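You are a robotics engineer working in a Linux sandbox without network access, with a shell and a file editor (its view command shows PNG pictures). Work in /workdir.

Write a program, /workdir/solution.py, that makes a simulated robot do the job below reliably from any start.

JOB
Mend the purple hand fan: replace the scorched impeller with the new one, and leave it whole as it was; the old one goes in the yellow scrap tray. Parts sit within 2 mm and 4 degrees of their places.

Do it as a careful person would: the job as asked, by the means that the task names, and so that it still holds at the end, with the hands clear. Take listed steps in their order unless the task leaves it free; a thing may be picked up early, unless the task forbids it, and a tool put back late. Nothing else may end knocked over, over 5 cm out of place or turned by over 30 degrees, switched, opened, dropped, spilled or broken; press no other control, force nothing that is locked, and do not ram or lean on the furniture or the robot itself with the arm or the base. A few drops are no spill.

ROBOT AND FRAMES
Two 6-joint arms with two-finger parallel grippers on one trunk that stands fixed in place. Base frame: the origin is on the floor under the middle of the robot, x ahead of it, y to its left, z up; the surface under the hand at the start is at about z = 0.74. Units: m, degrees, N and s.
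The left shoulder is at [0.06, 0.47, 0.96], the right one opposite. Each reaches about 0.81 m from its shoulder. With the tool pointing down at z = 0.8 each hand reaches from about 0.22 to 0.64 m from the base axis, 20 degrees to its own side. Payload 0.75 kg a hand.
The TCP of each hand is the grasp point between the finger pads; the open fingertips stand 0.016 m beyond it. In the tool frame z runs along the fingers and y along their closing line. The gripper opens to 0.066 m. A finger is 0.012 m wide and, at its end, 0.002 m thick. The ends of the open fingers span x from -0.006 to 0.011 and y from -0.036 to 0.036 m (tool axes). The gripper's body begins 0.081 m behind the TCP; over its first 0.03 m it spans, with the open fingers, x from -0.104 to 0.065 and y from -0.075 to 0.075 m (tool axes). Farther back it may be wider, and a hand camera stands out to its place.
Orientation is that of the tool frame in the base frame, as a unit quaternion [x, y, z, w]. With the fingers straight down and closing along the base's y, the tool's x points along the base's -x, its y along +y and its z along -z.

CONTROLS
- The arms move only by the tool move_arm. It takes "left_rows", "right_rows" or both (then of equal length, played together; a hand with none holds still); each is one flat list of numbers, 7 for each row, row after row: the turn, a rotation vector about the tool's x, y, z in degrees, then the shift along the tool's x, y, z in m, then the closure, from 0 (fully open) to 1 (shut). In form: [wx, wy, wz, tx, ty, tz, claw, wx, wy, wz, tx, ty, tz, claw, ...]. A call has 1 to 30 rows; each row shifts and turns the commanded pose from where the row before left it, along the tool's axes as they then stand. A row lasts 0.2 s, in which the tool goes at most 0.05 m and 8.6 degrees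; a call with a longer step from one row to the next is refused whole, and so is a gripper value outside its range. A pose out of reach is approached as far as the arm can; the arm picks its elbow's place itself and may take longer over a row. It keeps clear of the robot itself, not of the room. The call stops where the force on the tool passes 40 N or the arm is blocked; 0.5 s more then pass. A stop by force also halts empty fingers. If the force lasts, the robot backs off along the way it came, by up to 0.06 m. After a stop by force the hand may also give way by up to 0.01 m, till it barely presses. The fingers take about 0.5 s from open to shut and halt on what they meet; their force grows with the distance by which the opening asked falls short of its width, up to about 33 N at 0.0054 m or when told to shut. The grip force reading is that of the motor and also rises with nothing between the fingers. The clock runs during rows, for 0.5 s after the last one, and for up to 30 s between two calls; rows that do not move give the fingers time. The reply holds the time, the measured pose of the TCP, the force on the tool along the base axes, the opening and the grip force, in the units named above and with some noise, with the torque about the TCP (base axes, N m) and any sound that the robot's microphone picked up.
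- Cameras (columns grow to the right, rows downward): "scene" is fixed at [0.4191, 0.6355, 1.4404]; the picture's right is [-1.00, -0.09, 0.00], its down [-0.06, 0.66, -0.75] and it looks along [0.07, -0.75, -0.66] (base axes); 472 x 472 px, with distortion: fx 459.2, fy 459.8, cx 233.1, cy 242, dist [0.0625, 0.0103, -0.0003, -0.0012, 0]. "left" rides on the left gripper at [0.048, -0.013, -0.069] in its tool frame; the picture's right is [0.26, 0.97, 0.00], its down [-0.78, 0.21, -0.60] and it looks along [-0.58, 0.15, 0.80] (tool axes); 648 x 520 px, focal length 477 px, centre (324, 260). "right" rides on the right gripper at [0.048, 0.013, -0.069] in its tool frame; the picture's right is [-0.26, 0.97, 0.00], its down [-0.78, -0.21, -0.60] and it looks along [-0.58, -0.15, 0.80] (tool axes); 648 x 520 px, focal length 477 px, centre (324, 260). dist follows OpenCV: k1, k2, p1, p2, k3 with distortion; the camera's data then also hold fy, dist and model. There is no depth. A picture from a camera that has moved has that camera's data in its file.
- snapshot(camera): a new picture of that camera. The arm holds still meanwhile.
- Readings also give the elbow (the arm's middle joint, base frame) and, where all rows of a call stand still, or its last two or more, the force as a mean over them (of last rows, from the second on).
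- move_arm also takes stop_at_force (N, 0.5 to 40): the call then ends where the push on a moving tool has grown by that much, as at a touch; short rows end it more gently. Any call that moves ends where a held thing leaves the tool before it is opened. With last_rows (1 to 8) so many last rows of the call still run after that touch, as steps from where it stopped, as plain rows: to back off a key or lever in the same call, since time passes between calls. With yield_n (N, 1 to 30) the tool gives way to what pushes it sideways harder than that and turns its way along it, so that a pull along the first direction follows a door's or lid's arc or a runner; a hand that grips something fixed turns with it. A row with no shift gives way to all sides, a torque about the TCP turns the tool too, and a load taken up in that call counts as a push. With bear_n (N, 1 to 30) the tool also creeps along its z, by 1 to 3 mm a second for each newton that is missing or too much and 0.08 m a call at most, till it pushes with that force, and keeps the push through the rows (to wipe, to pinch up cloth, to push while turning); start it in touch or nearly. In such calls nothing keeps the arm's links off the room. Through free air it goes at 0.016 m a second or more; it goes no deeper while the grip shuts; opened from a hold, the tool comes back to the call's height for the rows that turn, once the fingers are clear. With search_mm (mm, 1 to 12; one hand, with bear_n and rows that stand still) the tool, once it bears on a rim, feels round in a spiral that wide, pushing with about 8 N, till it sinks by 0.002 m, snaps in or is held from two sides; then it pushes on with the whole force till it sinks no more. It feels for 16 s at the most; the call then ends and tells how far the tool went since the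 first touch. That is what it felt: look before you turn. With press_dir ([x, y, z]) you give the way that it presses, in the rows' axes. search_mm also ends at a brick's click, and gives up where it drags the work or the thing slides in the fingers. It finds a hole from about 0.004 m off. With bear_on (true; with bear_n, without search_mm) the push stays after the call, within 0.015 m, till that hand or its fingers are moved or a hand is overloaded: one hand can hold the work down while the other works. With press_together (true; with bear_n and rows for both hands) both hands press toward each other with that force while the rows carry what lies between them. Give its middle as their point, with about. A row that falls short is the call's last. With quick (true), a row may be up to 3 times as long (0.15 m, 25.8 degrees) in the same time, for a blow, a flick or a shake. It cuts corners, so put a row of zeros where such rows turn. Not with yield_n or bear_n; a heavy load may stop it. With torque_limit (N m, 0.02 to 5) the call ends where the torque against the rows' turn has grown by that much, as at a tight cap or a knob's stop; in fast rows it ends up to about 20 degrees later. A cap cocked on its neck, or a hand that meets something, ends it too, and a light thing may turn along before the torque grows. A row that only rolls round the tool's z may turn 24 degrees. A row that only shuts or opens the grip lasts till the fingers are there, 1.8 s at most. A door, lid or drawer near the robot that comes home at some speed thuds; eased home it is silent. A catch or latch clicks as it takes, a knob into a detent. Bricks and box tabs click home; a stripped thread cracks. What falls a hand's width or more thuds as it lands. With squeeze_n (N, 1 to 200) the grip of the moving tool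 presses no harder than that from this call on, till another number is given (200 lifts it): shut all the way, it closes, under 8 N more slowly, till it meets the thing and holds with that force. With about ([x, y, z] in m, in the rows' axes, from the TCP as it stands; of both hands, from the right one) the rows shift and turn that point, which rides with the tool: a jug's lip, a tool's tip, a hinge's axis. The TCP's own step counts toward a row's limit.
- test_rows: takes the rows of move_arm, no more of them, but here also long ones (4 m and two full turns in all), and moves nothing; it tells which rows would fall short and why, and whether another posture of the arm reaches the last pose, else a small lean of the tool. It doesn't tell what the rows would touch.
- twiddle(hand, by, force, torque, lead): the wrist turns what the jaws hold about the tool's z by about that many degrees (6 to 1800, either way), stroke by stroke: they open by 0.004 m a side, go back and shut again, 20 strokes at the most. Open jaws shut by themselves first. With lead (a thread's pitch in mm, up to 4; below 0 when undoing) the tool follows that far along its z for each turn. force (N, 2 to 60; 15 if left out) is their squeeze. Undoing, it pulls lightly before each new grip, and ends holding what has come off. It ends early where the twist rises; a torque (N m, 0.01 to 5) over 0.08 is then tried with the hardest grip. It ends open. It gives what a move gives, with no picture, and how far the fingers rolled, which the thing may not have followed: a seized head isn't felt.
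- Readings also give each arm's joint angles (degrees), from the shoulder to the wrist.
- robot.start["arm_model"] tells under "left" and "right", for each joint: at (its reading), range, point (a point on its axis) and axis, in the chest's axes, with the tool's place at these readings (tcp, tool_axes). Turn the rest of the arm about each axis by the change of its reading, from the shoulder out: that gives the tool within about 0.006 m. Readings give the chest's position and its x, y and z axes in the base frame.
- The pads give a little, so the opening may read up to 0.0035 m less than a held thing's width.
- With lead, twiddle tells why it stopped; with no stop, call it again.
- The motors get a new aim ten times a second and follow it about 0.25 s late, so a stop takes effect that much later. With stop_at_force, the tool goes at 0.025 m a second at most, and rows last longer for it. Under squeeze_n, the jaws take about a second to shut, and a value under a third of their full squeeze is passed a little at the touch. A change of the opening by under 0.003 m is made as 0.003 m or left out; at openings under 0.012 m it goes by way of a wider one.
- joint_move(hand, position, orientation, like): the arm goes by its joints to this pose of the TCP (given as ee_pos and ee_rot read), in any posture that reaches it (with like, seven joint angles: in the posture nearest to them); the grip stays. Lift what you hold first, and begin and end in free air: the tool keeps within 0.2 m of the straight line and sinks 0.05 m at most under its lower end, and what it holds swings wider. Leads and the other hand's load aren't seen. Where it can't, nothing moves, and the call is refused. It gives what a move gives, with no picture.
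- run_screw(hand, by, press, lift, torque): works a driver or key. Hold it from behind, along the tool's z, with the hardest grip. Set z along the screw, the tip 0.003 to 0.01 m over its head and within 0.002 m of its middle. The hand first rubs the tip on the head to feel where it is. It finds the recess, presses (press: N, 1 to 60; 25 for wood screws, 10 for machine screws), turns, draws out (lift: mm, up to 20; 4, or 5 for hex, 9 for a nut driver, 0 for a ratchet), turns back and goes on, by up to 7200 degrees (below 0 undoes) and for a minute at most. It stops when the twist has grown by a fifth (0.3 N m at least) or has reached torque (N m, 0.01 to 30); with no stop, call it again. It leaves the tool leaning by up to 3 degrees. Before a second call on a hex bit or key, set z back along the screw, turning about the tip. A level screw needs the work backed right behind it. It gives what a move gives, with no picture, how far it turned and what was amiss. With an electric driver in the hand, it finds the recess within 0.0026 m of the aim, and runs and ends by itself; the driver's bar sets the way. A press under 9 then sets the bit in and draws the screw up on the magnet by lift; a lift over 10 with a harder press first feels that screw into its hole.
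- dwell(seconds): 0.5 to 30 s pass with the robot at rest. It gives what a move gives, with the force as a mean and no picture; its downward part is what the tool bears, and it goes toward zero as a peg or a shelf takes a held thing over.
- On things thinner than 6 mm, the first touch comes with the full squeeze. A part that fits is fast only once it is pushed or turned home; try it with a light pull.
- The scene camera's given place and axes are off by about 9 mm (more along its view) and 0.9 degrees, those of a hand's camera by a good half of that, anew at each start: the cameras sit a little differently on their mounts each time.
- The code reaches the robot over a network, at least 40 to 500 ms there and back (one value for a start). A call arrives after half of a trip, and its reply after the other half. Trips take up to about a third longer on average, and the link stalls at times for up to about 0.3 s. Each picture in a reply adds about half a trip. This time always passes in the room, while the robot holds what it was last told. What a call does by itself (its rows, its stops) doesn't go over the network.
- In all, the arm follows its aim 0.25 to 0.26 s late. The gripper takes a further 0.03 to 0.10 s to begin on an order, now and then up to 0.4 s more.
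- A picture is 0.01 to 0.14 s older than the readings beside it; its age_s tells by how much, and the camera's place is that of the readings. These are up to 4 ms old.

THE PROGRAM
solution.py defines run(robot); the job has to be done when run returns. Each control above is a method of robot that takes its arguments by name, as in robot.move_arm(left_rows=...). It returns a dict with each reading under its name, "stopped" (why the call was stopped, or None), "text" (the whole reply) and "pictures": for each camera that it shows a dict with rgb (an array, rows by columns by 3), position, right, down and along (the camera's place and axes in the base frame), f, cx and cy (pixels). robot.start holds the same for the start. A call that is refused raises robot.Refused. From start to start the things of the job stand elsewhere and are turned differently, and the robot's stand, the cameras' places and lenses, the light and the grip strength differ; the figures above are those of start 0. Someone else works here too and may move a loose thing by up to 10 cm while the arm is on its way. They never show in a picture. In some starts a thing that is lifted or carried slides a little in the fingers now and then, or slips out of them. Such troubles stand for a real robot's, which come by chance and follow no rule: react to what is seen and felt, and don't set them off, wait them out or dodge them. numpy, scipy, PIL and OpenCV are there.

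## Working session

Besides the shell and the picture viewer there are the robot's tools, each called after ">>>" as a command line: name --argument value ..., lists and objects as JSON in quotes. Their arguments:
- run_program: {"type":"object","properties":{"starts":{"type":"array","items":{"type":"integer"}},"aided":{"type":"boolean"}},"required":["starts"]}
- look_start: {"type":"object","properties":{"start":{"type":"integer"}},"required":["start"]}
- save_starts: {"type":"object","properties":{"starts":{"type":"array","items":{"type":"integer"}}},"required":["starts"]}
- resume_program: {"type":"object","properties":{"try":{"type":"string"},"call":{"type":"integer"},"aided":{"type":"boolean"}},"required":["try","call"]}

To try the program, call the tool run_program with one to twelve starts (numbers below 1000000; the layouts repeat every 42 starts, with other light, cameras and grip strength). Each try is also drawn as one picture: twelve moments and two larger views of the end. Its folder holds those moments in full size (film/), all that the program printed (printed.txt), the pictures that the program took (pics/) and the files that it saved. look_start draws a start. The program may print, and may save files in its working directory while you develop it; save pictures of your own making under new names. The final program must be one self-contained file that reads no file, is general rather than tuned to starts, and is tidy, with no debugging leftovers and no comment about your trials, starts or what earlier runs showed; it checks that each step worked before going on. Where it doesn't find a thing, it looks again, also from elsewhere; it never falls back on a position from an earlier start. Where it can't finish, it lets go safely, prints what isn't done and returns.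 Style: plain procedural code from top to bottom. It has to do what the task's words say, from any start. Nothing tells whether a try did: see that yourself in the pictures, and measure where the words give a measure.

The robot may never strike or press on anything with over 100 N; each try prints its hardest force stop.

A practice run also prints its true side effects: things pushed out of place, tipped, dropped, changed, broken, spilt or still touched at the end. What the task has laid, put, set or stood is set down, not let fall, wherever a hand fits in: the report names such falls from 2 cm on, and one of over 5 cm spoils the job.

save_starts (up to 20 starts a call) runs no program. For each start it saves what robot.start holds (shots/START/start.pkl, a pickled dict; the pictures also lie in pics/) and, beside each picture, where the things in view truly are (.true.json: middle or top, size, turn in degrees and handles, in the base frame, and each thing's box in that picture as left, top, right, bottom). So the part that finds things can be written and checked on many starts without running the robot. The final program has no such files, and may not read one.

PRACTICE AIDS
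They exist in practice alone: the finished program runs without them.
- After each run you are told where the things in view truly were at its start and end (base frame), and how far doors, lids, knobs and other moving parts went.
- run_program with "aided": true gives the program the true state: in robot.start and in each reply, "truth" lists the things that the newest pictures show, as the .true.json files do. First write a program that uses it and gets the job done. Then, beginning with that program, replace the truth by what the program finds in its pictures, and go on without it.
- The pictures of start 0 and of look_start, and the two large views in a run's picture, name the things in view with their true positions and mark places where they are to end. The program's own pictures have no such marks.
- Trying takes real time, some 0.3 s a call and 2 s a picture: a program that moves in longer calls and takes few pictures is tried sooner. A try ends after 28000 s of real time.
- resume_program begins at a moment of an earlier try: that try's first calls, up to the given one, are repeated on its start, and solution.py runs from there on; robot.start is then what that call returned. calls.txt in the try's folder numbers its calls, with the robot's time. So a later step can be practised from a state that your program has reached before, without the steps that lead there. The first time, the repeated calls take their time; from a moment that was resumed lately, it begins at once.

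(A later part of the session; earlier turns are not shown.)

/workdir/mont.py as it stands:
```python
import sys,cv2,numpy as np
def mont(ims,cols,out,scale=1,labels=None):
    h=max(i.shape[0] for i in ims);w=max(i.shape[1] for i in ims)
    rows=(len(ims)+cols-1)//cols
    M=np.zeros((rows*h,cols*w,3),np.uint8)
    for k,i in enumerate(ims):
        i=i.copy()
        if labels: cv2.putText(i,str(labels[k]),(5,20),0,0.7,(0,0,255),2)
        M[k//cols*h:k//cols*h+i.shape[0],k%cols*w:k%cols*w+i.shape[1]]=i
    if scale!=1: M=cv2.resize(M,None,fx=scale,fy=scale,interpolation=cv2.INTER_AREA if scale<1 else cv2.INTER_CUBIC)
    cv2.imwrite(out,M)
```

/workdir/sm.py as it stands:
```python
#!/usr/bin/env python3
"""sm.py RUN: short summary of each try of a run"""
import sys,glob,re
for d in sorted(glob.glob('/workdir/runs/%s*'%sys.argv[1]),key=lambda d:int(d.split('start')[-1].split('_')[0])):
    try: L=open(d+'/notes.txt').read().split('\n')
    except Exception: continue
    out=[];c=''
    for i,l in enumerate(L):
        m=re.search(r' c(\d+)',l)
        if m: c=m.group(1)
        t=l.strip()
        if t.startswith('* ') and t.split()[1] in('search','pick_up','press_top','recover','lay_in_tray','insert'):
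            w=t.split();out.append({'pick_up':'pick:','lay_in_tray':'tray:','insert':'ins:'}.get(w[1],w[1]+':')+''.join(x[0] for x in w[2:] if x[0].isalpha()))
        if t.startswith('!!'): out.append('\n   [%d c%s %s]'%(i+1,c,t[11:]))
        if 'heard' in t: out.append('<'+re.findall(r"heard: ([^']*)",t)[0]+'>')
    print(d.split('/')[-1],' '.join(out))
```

>>> run_program --starts '[0,1,2,14,16,17,18,20,21,22,23,27]' --aided true

```text
start 0: the program ran to its end; ended at 398 s after 281 calls; force stops 0; side effects: none; picture: runs/019_start0/film.png
truly, at the start (base frame, m): air duct middle [0.455, 0.095, 0.792], turned -90.0 degrees; new impeller middle [0.58, 0.071, 0.747], turned -72.0 degrees; rear cup middle [0.455, 0.095, 0.796], turned -90.0 degrees; scorched impeller middle [0.455, 0.095, 0.791], turned -90.0 degrees; yellow scrap tray top [0.57, -0.055, 0.744], turned -90.0 degrees; rejected hand fan middle [0.455, 0.038, 0.768], turned -90.0 degrees; yellow scrap tray middle [0.57, -0.055, 0.752], turned -90.0 degrees; guide pillar middle [0.56, -0.378, 0.766], turned -90.0 degrees
truly, at the end (base frame, m): air duct middle [0.455, 0.095, 0.792], turned -91.0 degrees; new impeller middle [0.456, 0.095, 0.791], turned -90.0 degrees; rear cup middle [0.456, 0.095, 0.796], turned -91.0 degrees; scorched impeller middle [0.578, -0.052, 0.751], turned -134.0 degrees; yellow scrap tray top [0.57, -0.055, 0.744], turned -90.0 degrees; guide pillar middle [0.56, -0.378, 0.766], turned -90.0 degrees; guide pillar middle [0.56, -0.423, 0.766], turned -90.0 degrees; guide pillar middle [0.56, -0.468, 0.766], turned -90.0 degrees; pillar block middle [0.56, -0.445, 0.748], turned -90.0 degrees; guide pillar middle [0.56, -0.513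, 0.766], turned -90.0 degrees; rejected hand fan middle [0.455, 0.038, 0.768], turned -90.0 degrees; core insert middle [0.645, -0.43, 0.756], turned -90.0 degrees
The fan is mended and the scorched impeller lies in the tray.

start 1: the program ran to its end; ended at 517 s after 313 calls; force stops 0; side effects: none; picture: runs/019_start1/film.png
truly, at the start (base frame, m): air duct middle [0.455, 0.095, 0.792], turned -90.0 degrees; new impeller middle [0.495, -0.203, 0.747], turned 137.0 degrees; rear cup middle [0.455, 0.095, 0.796], turned -90.0 degrees; scorched impeller middle [0.455, 0.095, 0.791], turned -90.0 degrees; yellow scrap tray top [0.57, -0.055, 0.744], turned -90.0 degrees; rejected hand fan middle [0.455, 0.038, 0.768], turned -90.0 degrees; yellow scrap tray middle [0.57, -0.055, 0.752], turned -90.0 degrees; guide pillar middle [0.56, -0.378, 0.766], turned -90.0 degrees
truly, at the end (base frame, m): air duct middle [0.455, 0.095, 0.792], turned -90.0 degrees; new impeller middle [0.456, 0.095, 0.791], turned 167.0 degrees; rear cup middle [0.456, 0.095, 0.796], turned -91.0 degrees; scorched impeller middle [0.581, -0.055, 0.751], turned -134.0 degrees; yellow scrap tray top [0.572, -0.054, 0.744], turned -90.0 degrees; guide pillar middle [0.56, -0.378, 0.766], turned -90.0 degrees; guide pillar middle [0.56, -0.423, 0.766], turned -90.0 degrees; guide pillar middle [0.56, -0.468, 0.766], turned -90.0 degrees; pillar block middle [0.56, -0.445, 0.748], turned -90.0 degrees; guide pillar middle [0.56, -0.513, 0.766], turned -90.0 degrees; rejected hand fan middle [0.455, 0.038, 0.768], turned -90.0 degrees; core insert middle [0.645, -0.43, 0.756], turned -90.0 degrees
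The fan is mended and the scorched impeller lies in the tray.

start 2: the program ran to its end; ended at 348 s after 244 calls; force stops 0; side effects: none; picture: runs/019_start2/film.png
truly, at the start (base frame, m): air duct middle [0.405, 0.095, 0.792], turned -90.0 degrees; new impeller middle [0.25, 0.003, 0.747], turned -24.0 degrees; rear cup middle [0.405, 0.095, 0.796], turned -90.0 degrees; scorched impeller middle [0.405, 0.095, 0.791], turned -90.0 degrees; yellow scrap tray top [0.52, -0.055, 0.744], turned -90.0 degrees; rejected hand fan middle [0.405, 0.038, 0.768], turned -90.0 degrees; yellow scrap tray middle [0.52, -0.055, 0.752], turned -90.0 degrees; guide pillar middle [0.51, -0.377, 0.766], turned -90.0 degrees
truly, at the end (base frame, m): air duct middle [0.404, 0.095, 0.792], turned -90.0 degrees; new impeller middle [0.404, 0.095, 0.791], turned 66.0 degrees; rear cup middle [0.404, 0.095, 0.796], turned -90.0 degrees; scorched impeller middle [0.523, -0.069, 0.751], turned -87.0 degrees; yellow scrap tray top [0.516, -0.057, 0.744], turned -89.0 degrees; guide pillar middle [0.51, -0.377, 0.766], turned -90.0 degrees; guide pillar middle [0.51, -0.422, 0.766], turned -90.0 degrees; guide pillar middle [0.51, -0.467, 0.766], turned -90.0 degrees; pillar block middle [0.51, -0.445, 0.748], turned -90.0 degrees; guide pillar middle [0.51, -0.512, 0.766], turned -90.0 degrees; core insert middle [0.595, -0.43, 0.756], turned -90.0 degrees; rejected hand fan middle [0.405, 0.038, 0.768], turned -90.0 degrees; core insert middle [0.595, -0.505, 0.756], turned -90.0 degrees
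The fan is mended and the scorched impeller lies in the tray.

start 14: the program ran to its end; ended at 383 s after 268 calls; force stops 0; side effects: none; picture: runs/019_start14/film.png
truly, at the start (base frame, m): air duct middle [0.455, 0.145, 0.792], turned -90.0 degrees; new impeller middle [0.36, 0.113, 0.747], turned 10.0 degrees; rear cup middle [0.455, 0.145, 0.796], turned -90.0 degrees; scorched impeller middle [0.455, 0.145, 0.791], turned -90.0 degrees; yellow scrap tray top [0.57, -0.005, 0.744], turned -90.0 degrees; rejected hand fan middle [0.455, 0.088, 0.768], turned -90.0 degrees; yellow scrap tray middle [0.57, -0.005, 0.752], turned -90.0 degrees; guide pillar middle [0.56, -0.327, 0.766], turned -90.0 degrees; hand fan leaflet middle [0.772, 0.049, 0.873], turned -97.0 degrees
truly, at the end (base frame, m): air duct middle [0.456, 0.145, 0.792], turned -90.0 degrees; new impeller middle [0.455, 0.145, 0.791], turned 14.0 degrees; rear cup middle [0.455, 0.145, 0.796], turned -90.0 degrees; scorched impeller middle [0.596, 0.005, 0.751], turned -92.0 degrees; yellow scrap tray top [0.58, 0.0, 0.744], turned -93.0 degrees; guide pillar middle [0.56, -0.372, 0.766], turned -90.0 degrees; guide pillar middle [0.56, -0.327, 0.766], turned -90.0 degrees; guide pillar middle [0.56, -0.417, 0.766], turned -90.0 degrees; pillar block middle [0.56, -0.395, 0.748], turned -90.0 degrees; guide pillar middle [0.56, -0.462, 0.766], turned -90.0 degrees; rejected hand fan middle [0.456, 0.088, 0.768], turned -90.0 degrees; core insert middle [0.645, -0.38, 0.756], turned -90.0 degrees
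The fan is mended and the scorched impeller lies in the tray.

start 16: the program ran to its end; ended at 346 s after 240 calls; force stops 0; side effects: none; picture: runs/019_start16/film.png
truly, at the start (base frame, m): air duct middle [0.355, 0.145, 0.792], turned -90.0 degrees; new impeller middle [0.499, 0.164, 0.747], turned 153.0 degrees; rear cup middle [0.355, 0.145, 0.796], turned -90.0 degrees; scorched impeller middle [0.355, 0.145, 0.791], turned -90.0 degrees; yellow scrap tray top [0.47, -0.005, 0.744], turned -90.0 degrees; rejected hand fan middle [0.355, 0.088, 0.768], turned -90.0 degrees; yellow scrap tray middle [0.47, -0.005, 0.752], turned -90.0 degrees; hand fan leaflet middle [0.699, 0.075, 0.873], turned -92.0 degrees; guide pillar middle [0.46, -0.327, 0.766], turned -90.0 degrees; guide pillar middle [0.46, -0.372, 0.766], turned -90.0 degrees
truly, at the end (base frame, m): air duct middle [0.356, 0.145, 0.792], turned -91.0 degrees; new impeller middle [0.356, 0.145, 0.791], turned 166.0 degrees; rear cup middle [0.356, 0.145, 0.796], turned -90.0 degrees; scorched impeller middle [0.476, -0.01, 0.751], turned -64.0 degrees; yellow scrap tray top [0.47, -0.005, 0.744], turned -90.0 degrees; guide pillar middle [0.46, -0.372, 0.766], turned -90.0 degrees; guide pillar middle [0.46, -0.327, 0.766], turned -90.0 degrees; guide pillar middle [0.46, -0.417, 0.766], turned -90.0 degrees; guide pillar middle [0.46, -0.462, 0.766], turned -90.0 degrees; pillar block middle [0.46, -0.395, 0.748], turned -90.0 degrees; rejected hand fan middle [0.355, 0.088, 0.768], turned -90.0 degrees; core insert middle [0.545, -0.38, 0.756], turned -90.0 degrees; core insert middle [0.545, -0.455, 0.756], turned -90.0 degrees
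The fan is mended and the scorched impeller lies in the tray.

start 17: the program ran to its end; ended at 443 s after 314 calls; force stops 0; side effects: none; picture: runs/019_start17/film.png
truly, at the start (base frame, m): air duct middle [0.405, 0.045, 0.792], turned -90.0 degrees; new impeller middle [0.326, -0.245, 0.747], turned -44.0 degrees; rear cup middle [0.405, 0.045, 0.796], turned -90.0 degrees; scorched impeller middle [0.405, 0.045, 0.791], turned -90.0 degrees; yellow scrap tray top [0.52, -0.105, 0.744], turned -90.0 degrees; rejected hand fan middle [0.405, -0.012, 0.768], turned -90.0 degrees; yellow scrap tray middle [0.52, -0.105, 0.752], turned -90.0 degrees
truly, at the end (base frame, m): air duct middle [0.404, 0.044, 0.792], turned -89.0 degrees; new impeller middle [0.405, 0.045, 0.791], turned 13.0 degrees; rear cup middle [0.405, 0.045, 0.796], turned -90.0 degrees; scorched impeller middle [0.529, -0.102, 0.751], turned -162.0 degrees; yellow scrap tray top [0.521, -0.104, 0.744], turned -90.0 degrees; guide pillar middle [0.51, -0.428, 0.766], turned -90.0 degrees; guide pillar middle [0.51, -0.473, 0.766], turned -90.0 degrees; guide pillar middle [0.51, -0.518, 0.766], turned -90.0 degrees; pillar block middle [0.51, -0.495, 0.748], turned -90.0 degrees; core insert middle [0.595, -0.48, 0.756], turned -90.0 degrees; yellow scrap tray middle [0.521, -0.104, 0.752], turned -90.0 degrees; rejected hand fan middle [0.405, -0.012, 0.768], turned -90.0 degrees; core insert middle [0.595, -0.555, 0.756], turned -90.0 degrees
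The fan is mended and the scorched impeller lies in the tray.

start 18: the program ran to its end; ended at 357 s after 255 calls; force stops 0; side effects: none; picture: runs/019_start18/film.png
truly, at the start (base frame, m): air duct middle [0.455, 0.145, 0.792], turned -90.0 degrees; new impeller middle [0.349, 0.096, 0.747], turned -89.0 degrees; rear cup middle [0.455, 0.145, 0.796], turned -90.0 degrees; scorched impeller middle [0.455, 0.145, 0.791], turned -90.0 degrees; yellow scrap tray top [0.57, -0.005, 0.744], turned -90.0 degrees; rejected hand fan middle [0.455, 0.088, 0.768], turned -90.0 degrees; yellow scrap tray middle [0.57, -0.005, 0.752], turned -90.0 degrees; guide pillar middle [0.56, -0.328, 0.766], turned -90.0 degrees
truly, at the end (base frame, m): air duct middle [0.456, 0.145, 0.792], turned -89.0 degrees; new impeller middle [0.456, 0.145, 0.791], turned -39.0 degrees; rear cup middle [0.456, 0.145, 0.796], turned -91.0 degrees; scorched impeller middle [0.587, -0.011, 0.751], turned -90.0 degrees; yellow scrap tray top [0.572, -0.002, 0.744], turned -90.0 degrees; guide pillar middle [0.56, -0.373, 0.766], turned -90.0 degrees; guide pillar middle [0.56, -0.328, 0.766], turned -90.0 degrees; guide pillar middle [0.56, -0.418, 0.766], turned -90.0 degrees; pillar block middle [0.56, -0.395, 0.748], turned -90.0 degrees; guide pillar middle [0.56, -0.463, 0.766], turned -90.0 degrees; rejected hand fan middle [0.455, 0.088, 0.768], turned -90.0 degrees; core insert middle [0.645, -0.38, 0.756], turned -90.0 degrees
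The fan is mended and the scorched impeller lies in the tray.

start 20: the program ran to its end; ended at 417 s after 299 calls; force stops 0; side effects: none; picture: runs/019_start20/film.png
truly, at the start (base frame, m): air duct middle [0.405, 0.045, 0.792], turned -90.0 degrees; new impeller middle [0.277, -0.124, 0.747], turned 98.0 degrees; rear cup middle [0.405, 0.045, 0.796], turned -90.0 degrees; scorched impeller middle [0.405, 0.045, 0.791], turned -90.0 degrees; yellow scrap tray top [0.52, -0.105, 0.744], turned -90.0 degrees; rejected hand fan middle [0.405, -0.012, 0.768], turned -90.0 degrees; yellow scrap tray middle [0.52, -0.105, 0.752], turned -90.0 degrees; guide pillar middle [0.51, -0.427, 0.766], turned -90.0 degrees
truly, at the end (base frame, m): air duct middle [0.404, 0.045, 0.792], turned -89.0 degrees; new impeller middle [0.404, 0.045, 0.791], turned 168.0 degrees; rear cup middle [0.404, 0.045, 0.796], turned -90.0 degrees; scorched impeller middle [0.525, -0.105, 0.751], turned -163.0 degrees; yellow scrap tray top [0.52, -0.105, 0.744], turned -90.0 degrees; guide pillar middle [0.51, -0.427, 0.766], turned -90.0 degrees; guide pillar middle [0.51, -0.472, 0.766], turned -90.0 degrees; guide pillar middle [0.51, -0.517, 0.766], turned -90.0 degrees; pillar block middle [0.51, -0.495, 0.748], turned -90.0 degrees; guide pillar middle [0.51, -0.562, 0.766], turned -90.0 degrees; core insert middle [0.595, -0.48, 0.756], turned -90.0 degrees; yellow scrap tray middle [0.52, -0.105, 0.752], turned -90.0 degrees; rejected hand fan middle [0.405, -0.012, 0.768], turned -90.0 degrees; core insert middle [0.595, -0.555, 0.756], turned -90.0 degrees
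The fan is mended and the scorched impeller lies in the tray.

start 21: the program ran to its end; ended at 163 s after 116 calls; force stops 0; side effects: none; picture: runs/019_start21/film.png
truly, at the start (base frame, m): air duct middle [0.405, 0.145, 0.792], turned -90.0 degrees; new impeller middle [0.321, 0.021, 0.747], turned 105.0 degrees; rear cup middle [0.405, 0.145, 0.796], turned -90.0 degrees; scorched impeller middle [0.405, 0.145, 0.791], turned -90.0 degrees; yellow scrap tray top [0.52, -0.005, 0.744], turned -90.0 degrees; rejected hand fan middle [0.405, 0.088, 0.768], turned -90.0 degrees; yellow scrap tray middle [0.52, -0.005, 0.752], turned -90.0 degrees; hand fan leaflet middle [0.698, 0.094, 0.873], turned -92.0 degrees; guide pillar middle [0.51, -0.327, 0.766], turned -90.0 degrees; guide pillar middle [0.51, -0.372, 0.766], turned -90.0 degrees
truly, at the end (base frame, m): air duct middle [0.405, 0.145, 0.792], turned -90.0 degrees; new impeller middle [0.321, 0.021, 0.747], turned 105.0 degrees; rear cup middle [0.405, 0.145, 0.796], turned -90.0 degrees; scorched impeller middle [0.405, 0.145, 0.791], turned -90.0 degrees; yellow scrap tray top [0.52, -0.005, 0.744], turned -90.0 degrees; guide pillar middle [0.51, -0.372, 0.766], turned -90.0 degrees; guide pillar middle [0.51, -0.327, 0.766], turned -90.0 degrees; guide pillar middle [0.51, -0.417, 0.766], turned -90.0 degrees; pillar block middle [0.51, -0.395, 0.748], turned -90.0 degrees; guide pillar middle [0.51, -0.462, 0.766], turned -90.0 degrees; rejected hand fan middle [0.405, 0.088, 0.768], turned -90.0 degrees; core insert middle [0.595, -0.38, 0.756], turned -90.0 degrees; core insert middle [0.595, -0.455, 0.756], turned -90.0 degrees
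Trouble: the fan is not seen clearly
Trouble: the fan is not seen clearly
Trouble: the fan is not seen clearly
Trouble: the fan is not seen clearly
Trouble: the fan is not seen clearly
Trouble: the fan is not seen clearly
Not done: survey the table; take off the rear cup; take off the air duct; put the scorched impeller in the tray; fit the new impeller; put back the air duct; put back the rear cup

start 22: the program ran to its end; ended at 390 s after 231 calls; force stops 0; side effects: none; picture: runs/019_start22/film.png
truly, at the start (base frame, m): air duct middle [0.405, 0.095, 0.792], turned -90.0 degrees; new impeller middle [0.244, 0.022, 0.747], turned 15.0 degrees; rear cup middle [0.405, 0.095, 0.796], turned -90.0 degrees; yellow scrap tray top [0.52, -0.055, 0.744], turned -90.0 degrees; rejected hand fan middle [0.405, 0.038, 0.768], turned -90.0 degrees; yellow scrap tray middle [0.52, -0.055, 0.752], turned -90.0 degrees; guide pillar middle [0.51, -0.378, 0.766], turned -90.0 degrees; guide pillar middle [0.51, -0.423, 0.766], turned -90.0 degrees; hand fan leaflet middle [0.735, -0.071, 0.873], turned -85.0 degrees; pillar block middle [0.51, -0.445, 0.748], turned -90.0 degrees; guide pillar middle [0.51, -0.468, 0.766], turned -90.0 degrees
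truly, at the end (base frame, m): air duct middle [0.406, 0.096, 0.792], turned -90.0 degrees; new impeller middle [0.405, 0.096, 0.791], turned 116.0 degrees; rear cup middle [0.405, 0.096, 0.796], turned -90.0 degrees; scorched impeller middle [0.534, -0.06, 0.751], turned -92.0 degrees; yellow scrap tray top [0.519, -0.054, 0.744], turned -90.0 degrees; guide pillar middle [0.51, -0.378, 0.766], turned -90.0 degrees; guide pillar middle [0.51, -0.423, 0.766], turned -90.0 degrees; guide pillar middle [0.51, -0.468, 0.766], turned -90.0 degrees; pillar block middle [0.51, -0.445, 0.748], turned -90.0 degrees; guide pillar middle [0.51, -0.513, 0.766], turned -90.0 degrees; core insert middle [0.595, -0.43, 0.756], turned -90.0 degrees; rejected hand fan middle [0.405, 0.039, 0.768], turned -90.0 degrees; core insert middle [0.595, -0.505, 0.756], turned -90.0 degrees
The fan is mended and the scorched impeller lies in the tray.

start 23: the program ran to its end; ended at 487 s after 322 calls; force stops 0; side effects: none; picture: runs/019_start23/film.png
truly, at the start (base frame, m): air duct middle [0.405, 0.045, 0.792], turned -90.0 degrees; new impeller middle [0.431, -0.181, 0.747], turned 79.0 degrees; rear cup middle [0.405, 0.045, 0.796], turned -90.0 degrees; scorched impeller middle [0.405, 0.045, 0.791], turned -90.0 degrees; yellow scrap tray top [0.52, -0.105, 0.744], turned -90.0 degrees; rejected hand fan middle [0.405, -0.012, 0.768], turned -90.0 degrees; yellow scrap tray middle [0.52, -0.105, 0.752], turned -90.0 degrees; guide pillar middle [0.51, -0.428, 0.766], turned -90.0 degrees
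truly, at the end (base frame, m): air duct middle [0.406, 0.045, 0.792], turned -90.0 degrees; new impeller middle [0.406, 0.045, 0.791], turned 116.0 degrees; rear cup middle [0.406, 0.045, 0.796], turned -90.0 degrees; scorched impeller middle [0.529, -0.099, 0.751], turned -162.0 degrees; yellow scrap tray top [0.522, -0.104, 0.744], turned -90.0 degrees; guide pillar middle [0.51, -0.428, 0.766], turned -90.0 degrees; guide pillar middle [0.51, -0.473, 0.766], turned -90.0 degrees; guide pillar middle [0.51, -0.518, 0.766], turned -90.0 degrees; pillar block middle [0.51, -0.495, 0.748], turned -90.0 degrees; guide pillar middle [0.51, -0.563, 0.766], turned -90.0 degrees; core insert middle [0.595, -0.48, 0.756], turned -90.0 degrees; yellow scrap tray middle [0.522, -0.104, 0.752], turned -90.0 degrees; rejected hand fan middle [0.405, -0.012, 0.768], turned -90.0 degrees; core insert middle [0.595, -0.555, 0.756], turned -90.0 degrees
The fan is mended and the scorched impeller lies in the tray.

start 27: the program ran to its end; ended at 436 s after 301 calls; force stops 0; side effects: none; picture: runs/019_start27/film.png
truly, at the start (base frame, m): air duct middle [0.455, 0.095, 0.792], turned -90.0 degrees; new impeller middle [0.353, -0.003, 0.747], turned -147.0 degrees; rear cup middle [0.455, 0.095, 0.796], turned -90.0 degrees; scorched impeller middle [0.455, 0.095, 0.791], turned -90.0 degrees; yellow scrap tray top [0.57, -0.055, 0.744], turned -90.0 degrees; rejected hand fan middle [0.455, 0.038, 0.768], turned -90.0 degrees; yellow scrap tray middle [0.57, -0.055, 0.752], turned -90.0 degrees
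truly, at the end (base frame, m): air duct middle [0.456, 0.094, 0.792], turned -90.0 degrees; new impeller middle [0.455, 0.095, 0.791], turned -142.0 degrees; rear cup middle [0.455, 0.095, 0.796], turned -91.0 degrees; scorched impeller middle [0.581, -0.048, 0.751], turned -145.0 degrees; yellow scrap tray top [0.57, -0.055, 0.744], turned -90.0 degrees; guide pillar middle [0.56, -0.378, 0.766], turned -90.0 degrees; guide pillar middle [0.56, -0.423, 0.766], turned -90.0 degrees; guide pillar middle [0.56, -0.468, 0.766], turned -90.0 degrees; pillar block middle [0.56, -0.445, 0.748], turned -90.0 degrees; guide pillar middle [0.56, -0.513, 0.766], turned -90.0 degrees; rejected hand fan middle [0.455, 0.037, 0.768], turned -90.0 degrees; core insert middle [0.645, -0.43, 0.756], turned -90.0 degrees
The fan is mended and the scorched impeller lies in the tray.
```

```bash
cd /workdir && ./sm.py 019; sed -n 1,50p runs/019_start21/notes.txt | cut -c1-220; cat vw.py | head -40; ./vw.py 019_start21 3 4 5 6 7 -c 3
```

```text
019_start0 <pop> <pop> pick:oir tray:r pick:nil ins:ni <snap> pick:dl ins:d pick:cl ins:c <snap>
019_start1 <pop> <pop> pick:oir tray:r pick:nir pick:nil ins:ni <snap> pick:dl ins:d pick:cl ins:c <snap>
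019_start2 <pop> <pop> tray:l pick:nil ins:ni <snap> pick:dl ins:d pick:cl ins:c <snap>
019_start14 <pop> <pop> tray:l pick:nil ins:ni <snap> pick:dl ins:d pick:cl ins:c <snap>
019_start16 <pop> <pop> tray:l pick:nil ins:ni <snap> pick:dl ins:d pick:cl ins:c <snap>
019_start17 <pop> <pop> pick:oir tray:r pick:nir pick:nil ins:ni <snap> pick:dl ins:d pick:cl ins:c <snap>
019_start18 <pop> <pop> tray:l pick:nil ins:ni <snap> pick:dl ins:d pick:cl ins:c <snap>
019_start20 <pop> <pop> pick:oir tray:r pick:nil ins:ni <snap> pick:dl ins:d pick:cl ins:c <snap>
019_start21 
   [23 c17 the fan is not seen clearly] recover:t 
   [49 c36 the fan is not seen clearly] recover:t 
   [75 c55 the fan is not seen clearly] recover:t 
   [101 c74 the fan is not seen clearly] recover:t 
   [127 c93 the fan is not seen clearly] recover:t 
   [153 c112 the fan is not seen clearly] recover:t
019_start22 <pop> <pop> tray:l pick:nil ins:ni <snap> pick:dl ins:d pick:cl ins:c <snap>
019_start23 <pop> <pop> pick:oir tray:r pick:nir pick:nil ins:ni <snap> pick:dl ins:d pick:cl ins:c <snap>
019_start27 <pop> <pop> pick:oir tray:r pick:nil ins:ni <snap> pick:dl ins:d pick:cl ins:c <snap>
* survey 
  > l c1 t2 tip [277.8 359.3 248.1] F [ 4.3 -1.4  2.1]  w66.0   
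  > r c2 t4 tip [ 244.3 -224.1  248.5] F [2.8 4.3 1.7]  w66.0   
  # s1 c3 cup(405 145 42 y0 t0) duct(405 145 39 y0 t0) old(405 145 44 y0 t0) new(321 21 0 y195 t0) fan(405 88 6 y0 t0) tray(520 -5 0 y0 t0)
  > r c4 t6 tip [242.5 -44.2 245.7] F [-3.9 -7.9 -3.2]  w66.0   
  # s2 c5
  > r c6 t9 tip [ 273.9 -358.6  246.7] F [2.5 2.6 0.8]  w66.0   
  > l c7 t10 tip [244.9 222.3 244.8] F [-2.6  5.  -2.7]  w66.0   
  # s3 c8
  > l c9 t13 tip [245.3  44.  240.6] F [-3.4  7.9 -2.2]  w66.0   
  # s4 c10
  > l c11 t16 tip [275.3 360.8 246.1] F [ 4.  -3.8  1.5]  w66.0   
  * anchor_fixture 
    > l c12 t20 tip [361.4 110.3 154.2] F [-4.8  5.1  0.1]  w66.0   
    # s5 c13
    = sight_fan False bias [28.6 -0.9 10.6 -2.8  0.4  2.4] body [-0.8 -1.  -0.1] off [-0.1 -0.1 -0.1  0.1 -0.1 -0.4] [55 35 20] [42, 17, 28]
    > l c14 t21 tip [449.8 189.3 155.7] F [-6.8  4.  -0.8]  w66.0   
    # s6 c15
    = sight_fan False bias [38.4 10.3 19.6 -1.2 -6.2  0.1] body [-0.2 -0.1  0. ] off [-0.1 -0.  -0.   0.1 -0.1 -0.4] [38 33 16] [5, 3, 17]
    > l c16 t23 tip [384.9 191.3 137.2] F [ 6.1 -4.  -1.4]  w66.0   
    # s7 c17
    = sight_fan False bias [27.8 16.6 16.8 -2.1 -5.8  3.4] body [-0.4  0.2 -0.2] off [ 0.  -0.   0.  -0.  -0.1  0.4] [40 50 17] [25, 9, 23]
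    !! Trouble the fan is not seen clearly
* recover  table
  > l c18 t25 tip [384.7 191.4 137.2] F [ 5.6 -4.7 -1.7]  w66.0   
  > r c19 t26 tip [ 272.4 -359.8  245. ] F [1.6 1.3 0.2]  w66.0   
* survey 
  > l c20 t28 tip [277.8 360.6 247. ] F [ 3.8 -2.6  1.8]  w66.0   
  > r c21 t30 tip [ 241.  -221.   244.6] F [-2.3 -4.3 -3.1]  w66.0   
  # s8 c22
  > r c23 t32 tip [243.5 -41.9 246.5] F [-3.2 -8.6 -2.4]  w66.0   
  # s9 c24
  > r c25 t36 tip [ 273.5 -359.6  246.7] F [3.9 2.9 1.6]  w66.0   
  > l c26 t37 tip [244.  222.8 243. ] F [-2.1  3.8 -1.9]  w66.0   
  # s10 c27
  > l c28 t39 tip [244.7  44.  239.8] F [-4.5  9.5 -2.5]  w66.0   
  # s11 c29
  > l c30 t43 tip [275.4 358.5 248.8] F [ 3.5 -3.3  1.8]  w66.0   
  * anchor_fixture 
    > l c31 t46 tip [358.8 108.7 152.4] F [-5.9  6.1 -0.5]  w66.0   
    # s12 c32
    = sight_fan False bias [29.  -0.4  9.9 -2.9  0.4  2.4] body [-0.7 -1.1 -0.1] off [-0.  -0.  -0.  -0.  -0.1 -0.3] [48 41 20] [37, 20, 28]
    > l c33 t48 tip [450.  187.9 153.3] F [-6.   4.7 -1.2]  w66.0   
    # s13 c34
    = sight_fan False bias [-4.9 -2.  -9.6  0.5  3.7  2.7] body [ 0.1  0.  -0. ] off [ 0.   0.   0.  -0.  -0.  -0.1] [18  0  8] [13, 0, 10]
    > l c35 t50 tip [385.3 189.6 136.4] F [ 6.4 -5.1 -1.3]  w66.0   
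    # s14 c36
    = sight_fan False bias [24.  18.1 17.8 -2.4 -7.   3.3] body [-0.3 -0.4 -0.1] off [-0.  -0.  -0.   0.  -0.  -0.3] [42 42 13] [27, 8, 18]
    !! Trouble the fan is not seen clearly
* recover  table
#!/usr/bin/env python3
"""vw.py RUN n n n ... [-c cols] [-s scale] [-z x0,y0,x1,y1] [-r raw]: hand pictures (upright) with last fits"""
import sys,glob,pickle,cv2,numpy as np
from mont import mont
a=sys.argv[1:];opt={}
for k in('-c','-s','-z','-r'):
    if k in a: i=a.index(k);opt[k]=a[i+1];del a[i:i+2]
d=glob.glob('/workdir/runs/%s*'%a[0])[0]
try: L=pickle.load(open(d+'/log.pkl','rb'))
except Exception: L=None
ims=[];sc=float(opt.get('-s',1))
for n in a[1:]:
    if n[0]=='f':
        im=cv2.imread(sorted(glob.glob(d+'/film/*'))[int(n[1:])]);ims.append(cv2.resize(im,None,fx=sc,fy=sc,interpolation=cv2.INTER_CUBIC));continue
    n=int(n);im=cv2.imread(d+'/s%03d.png'%n);im=(255*(im/255)**.7).astype('u1')
    im=cv2.resize(im,None,fx=sc,fy=sc,interpolation=cv2.INTER_CUBIC if sc>1 else cv2.INTER_AREA)
    if L and '-r' not in opt:
        best={}
        for name,p in L[n-1]['fits']:
            if name not in best or p[:,2].sum()>=best[name][:,2].sum(): best[name]=p
        for p in best.values():
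            for u,v,m in p: cv2.circle(im,(int(((u+.5)*sc-.5)*16),int(((v+.5)*sc-.5)*16)),18,(0,255,0) if m else (0,0,255),-1,cv2.LINE_AA,4)
    im=cv2.rotate(im,cv2.ROTATE_180)
    if '-z' in opt:
        x0,y0,x1,y1=[int(float(q)*sc) for q in opt['-z'].split(',')];im=im[y0:y1,x0:x1]
    ims.append(im)
mont(ims,int(opt.get('-c',min(len(ims),2))),'/workdir/v/o.png',labels=a[1:])
```

View /workdir/v/o.png

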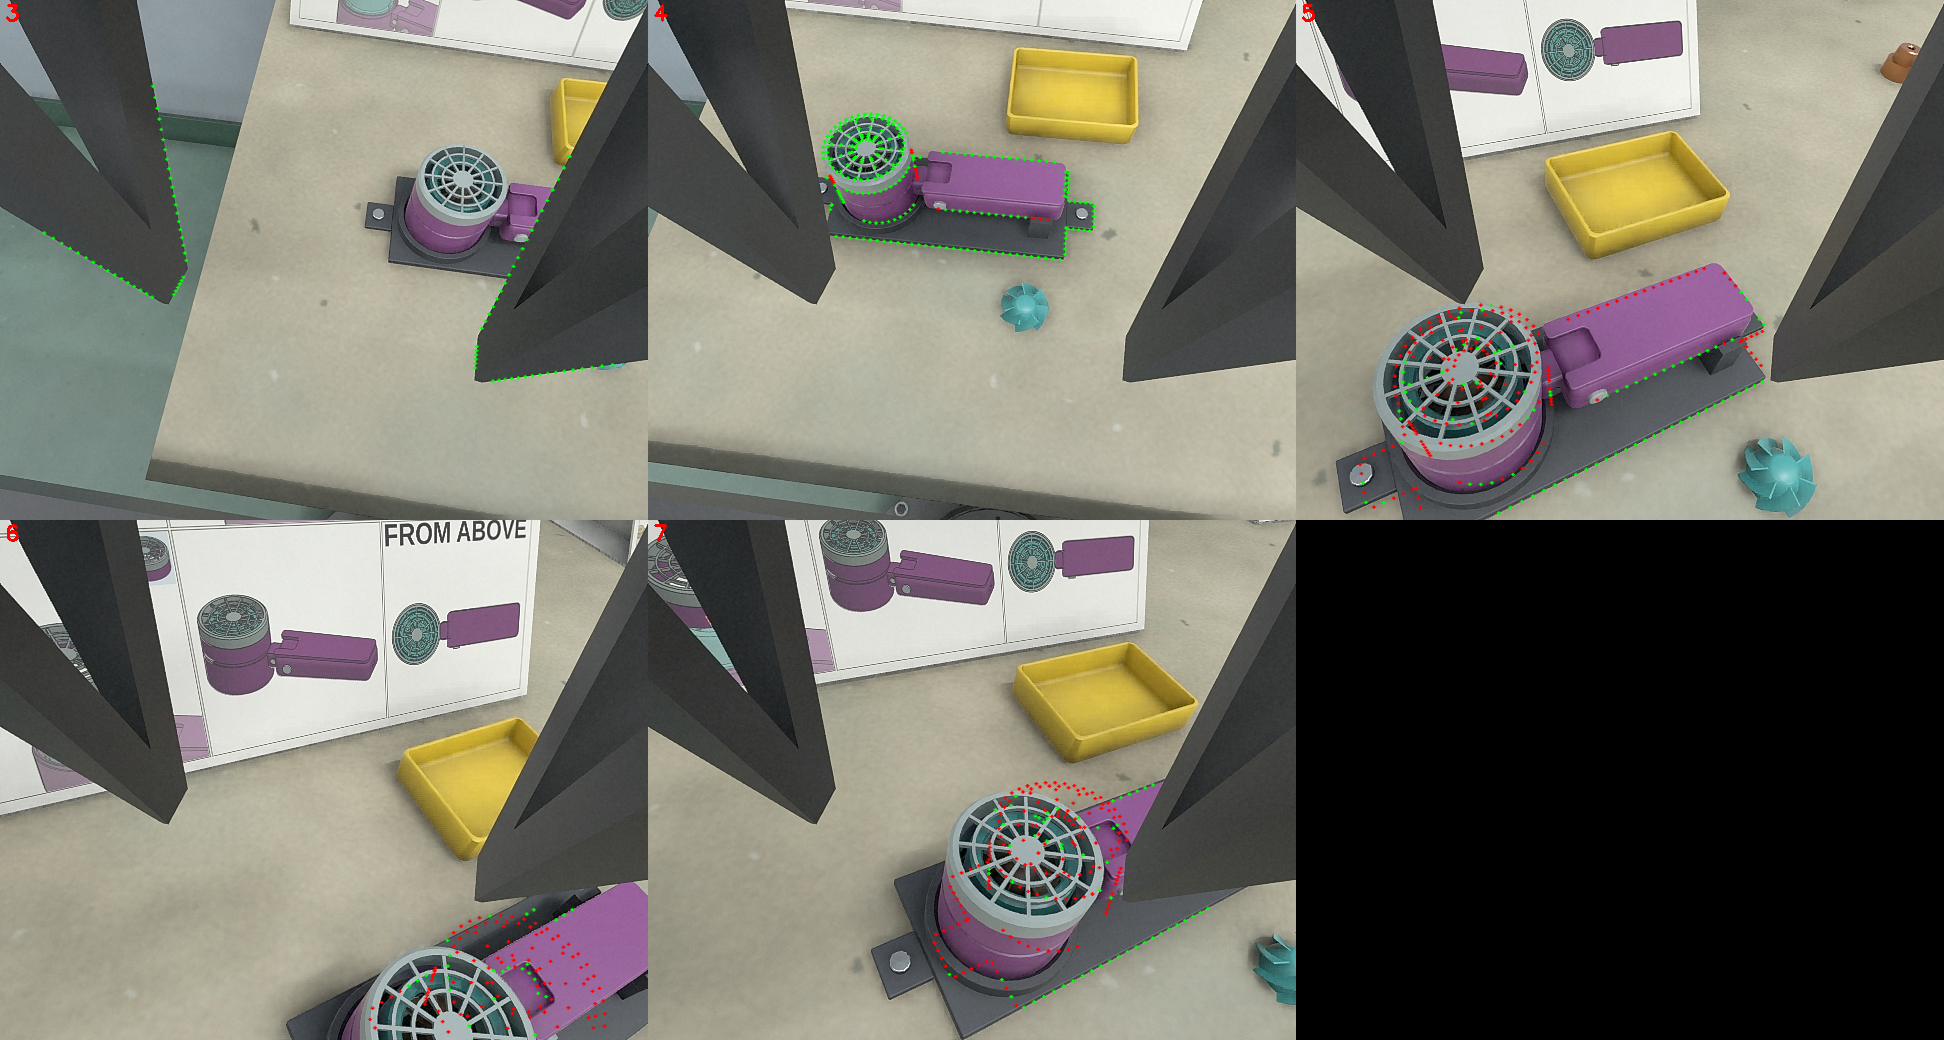

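```bash
cd /workdir && cat dev.py && cat ed.py build.sh && ls runs | tr '\n' ' '
```

```text
import glob,pickle,sys
for f in sorted(glob.glob('/workdir/src/[a-y]_*.py')): exec(compile(open(f).read(),f,'exec'))
from mont import mont
np.set_printoptions(precision=2,suppress=True,linewidth=170)
def draw(view,items,scale=1,gamma=.7,reach=2,rot=True):
    im=(255*(view['rgb'][...,::-1]/255)**gamma).astype('u1').copy()
    im=cv2.resize(im,None,fx=scale,fy=scale,interpolation=cv2.INTER_CUBIC)
    for shape,pose,solids in items:
        t,u,n=outline(view,shape,pose,solids)
        if not len(t): continue
        o,c=nearest_steps(view,t[:,6].astype(int),u,n,reach)
        for p,nn,oo,cc in zip(u,n,o,c):
            q=(p+.5)*scale-.5
            col=(0,255,0) if abs(oo)<1 and cc>.2 else (0,0,255)
            cv2.circle(im,(int(q[0]*16),int(q[1]*16)),16,col,-1,cv2.LINE_AA,4)
    return cv2.rotate(im,cv2.ROTATE_180) if rot else im
class Rob: pass
def fake(start):
    r=Rob();r.start=pickle.load(open(f'/workdir/shots/{start%42}/start.pkl','rb'));return {h:make_arm(r,h) for h in('left','right')}
def survey_data(s,run='011'):
    L=pickle.load(open(f'/workdir/runs/{run}_start{s}/log.pkl','rb'));A=fake(s)
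    T={t['name']:t for l in L for t in l['truth'] if 'centre' in t}
    for h,a in A.items(): assert calibrate_camera(a,[l['pic'] for l in L if l['hand']==h][:2]+[a['robot'].start['pictures'][h]])
    V=[view_of(A[l['hand']],l['pic'],l['read']) for l in L]
    for h,a in A.items(): a['table']=table_colour([v for v in V[:4] if v['arm'] is a])
    return A,V,T
def fan_items(job,v,r,top):
    fx=inverse(nudged(v['read'],r['bias'])@v['arm']['camera'])@job['fixture']
    return fan_outlines(v,fx,fx@r['body'],top,r['offset'])
def scatter(x,y,c=None,title='',w=300,h=300):
    im=np.full((h,w,3),255,'u1');x=np.array(x,float);y=np.array(y,float)
    x0,x1,y0,y1=x.min(),x.max(),y.min(),y.max();X=lambda v:int(15+(v-x0)/(x1-x0+1e-9)*(w-30));Y=lambda v:int(h-15-(v-y0)/(y1-y0+1e-9)*(h-45))
    cv2.line(im,(X(0),0),(X(0),h),(200,200,200));cv2.line(im,(0,Y(0)),(w,Y(0)),(200,200,200))
    c=np.zeros(len(x)) if c is None else (np.array(c,float)-np.min(c))/(np.ptp(c)+1e-9)
    for a,b,k in zip(x,y,c): cv2.circle(im,(X(a),Y(b)),2,(int(255*(1-k)),0,int(255*k)),-1)
    cv2.putText(im,'%s x[%.2f %.2f] y[%.2f %.2f]'%(title,x0,x1,y0,y1),(2,14),0,.42,(0,0,0),1);cv2.rectangle(im,(0,0),(w-1,h-1),(0,0,0));return im
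def entry(run,n):
    """job and view of a logged picture"""
    d=glob.glob('/workdir/runs/%s'%run)[0];L=pickle.load(open(d+'/log.pkl','rb'));l=L[n-1]
    arm=dict(l['arm']);job=dict(l['job']);job[l['hand']]=arm
    if 'table' not in arm: arm['table']=[x for x in L if x['hand']==l['hand'] and 'table' in x['arm']][0]['arm']['table']
    pic=dict(l['pic'],rgb=cv2.imread(d+'/s%03d.png'%n)[...,::-1])
    return job,view_of(arm,pic,arm['read']),l['truth']
def sub(p,a,b,n=1):
    s=open(p).read();assert s.count(a)>=1,(p,a);open(p,'w').write(s.replace(a,b) if n==0 else s.replace(a,b,n))
def cut(p,a,b,new):
    s=open(p).read();i=s.index(a);j=s.index(b,i) if b else len(s);open(p,'w').write(s[:i]+new+s[j:])
#!/bin/bash
cd /workdir; cat src/[a-y]_*.py "$@" > solution.py; python3 -m py_compile solution.py
003_start0 004_start0 005_start0 005_start2 006_start2 007_start2 008_start2 009_start2 010_start1 010_start10 010_start11 010_start24 010_start25 010_start26 010_start29 010_start4 010_start7 010_start9 011_start1 011_start11 011_start24 011_start25 011_start29 011_start4 011_start7 011_start9 012_start2 013_start2 014_start2 015_start2 016_start0 016_start1 016_start3 016_start4 016_start5 016_start6 017_start1 017_start10 017_start11 017_start12 017_start24 017_start25 017_start3 017_start4 017_start6 017_start7 017_start8 017_start9 018_start10 018_start11 018_start12 018_start13 018_start15 018_start19 018_start24 018_start26 018_start3 018_start6 018_start8 018_start9 019_start0 019_start1 019_start14 019_start16 019_start17 019_start18 019_start2 019_start20 019_start21 019_start22 019_start23 019_start27 
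```

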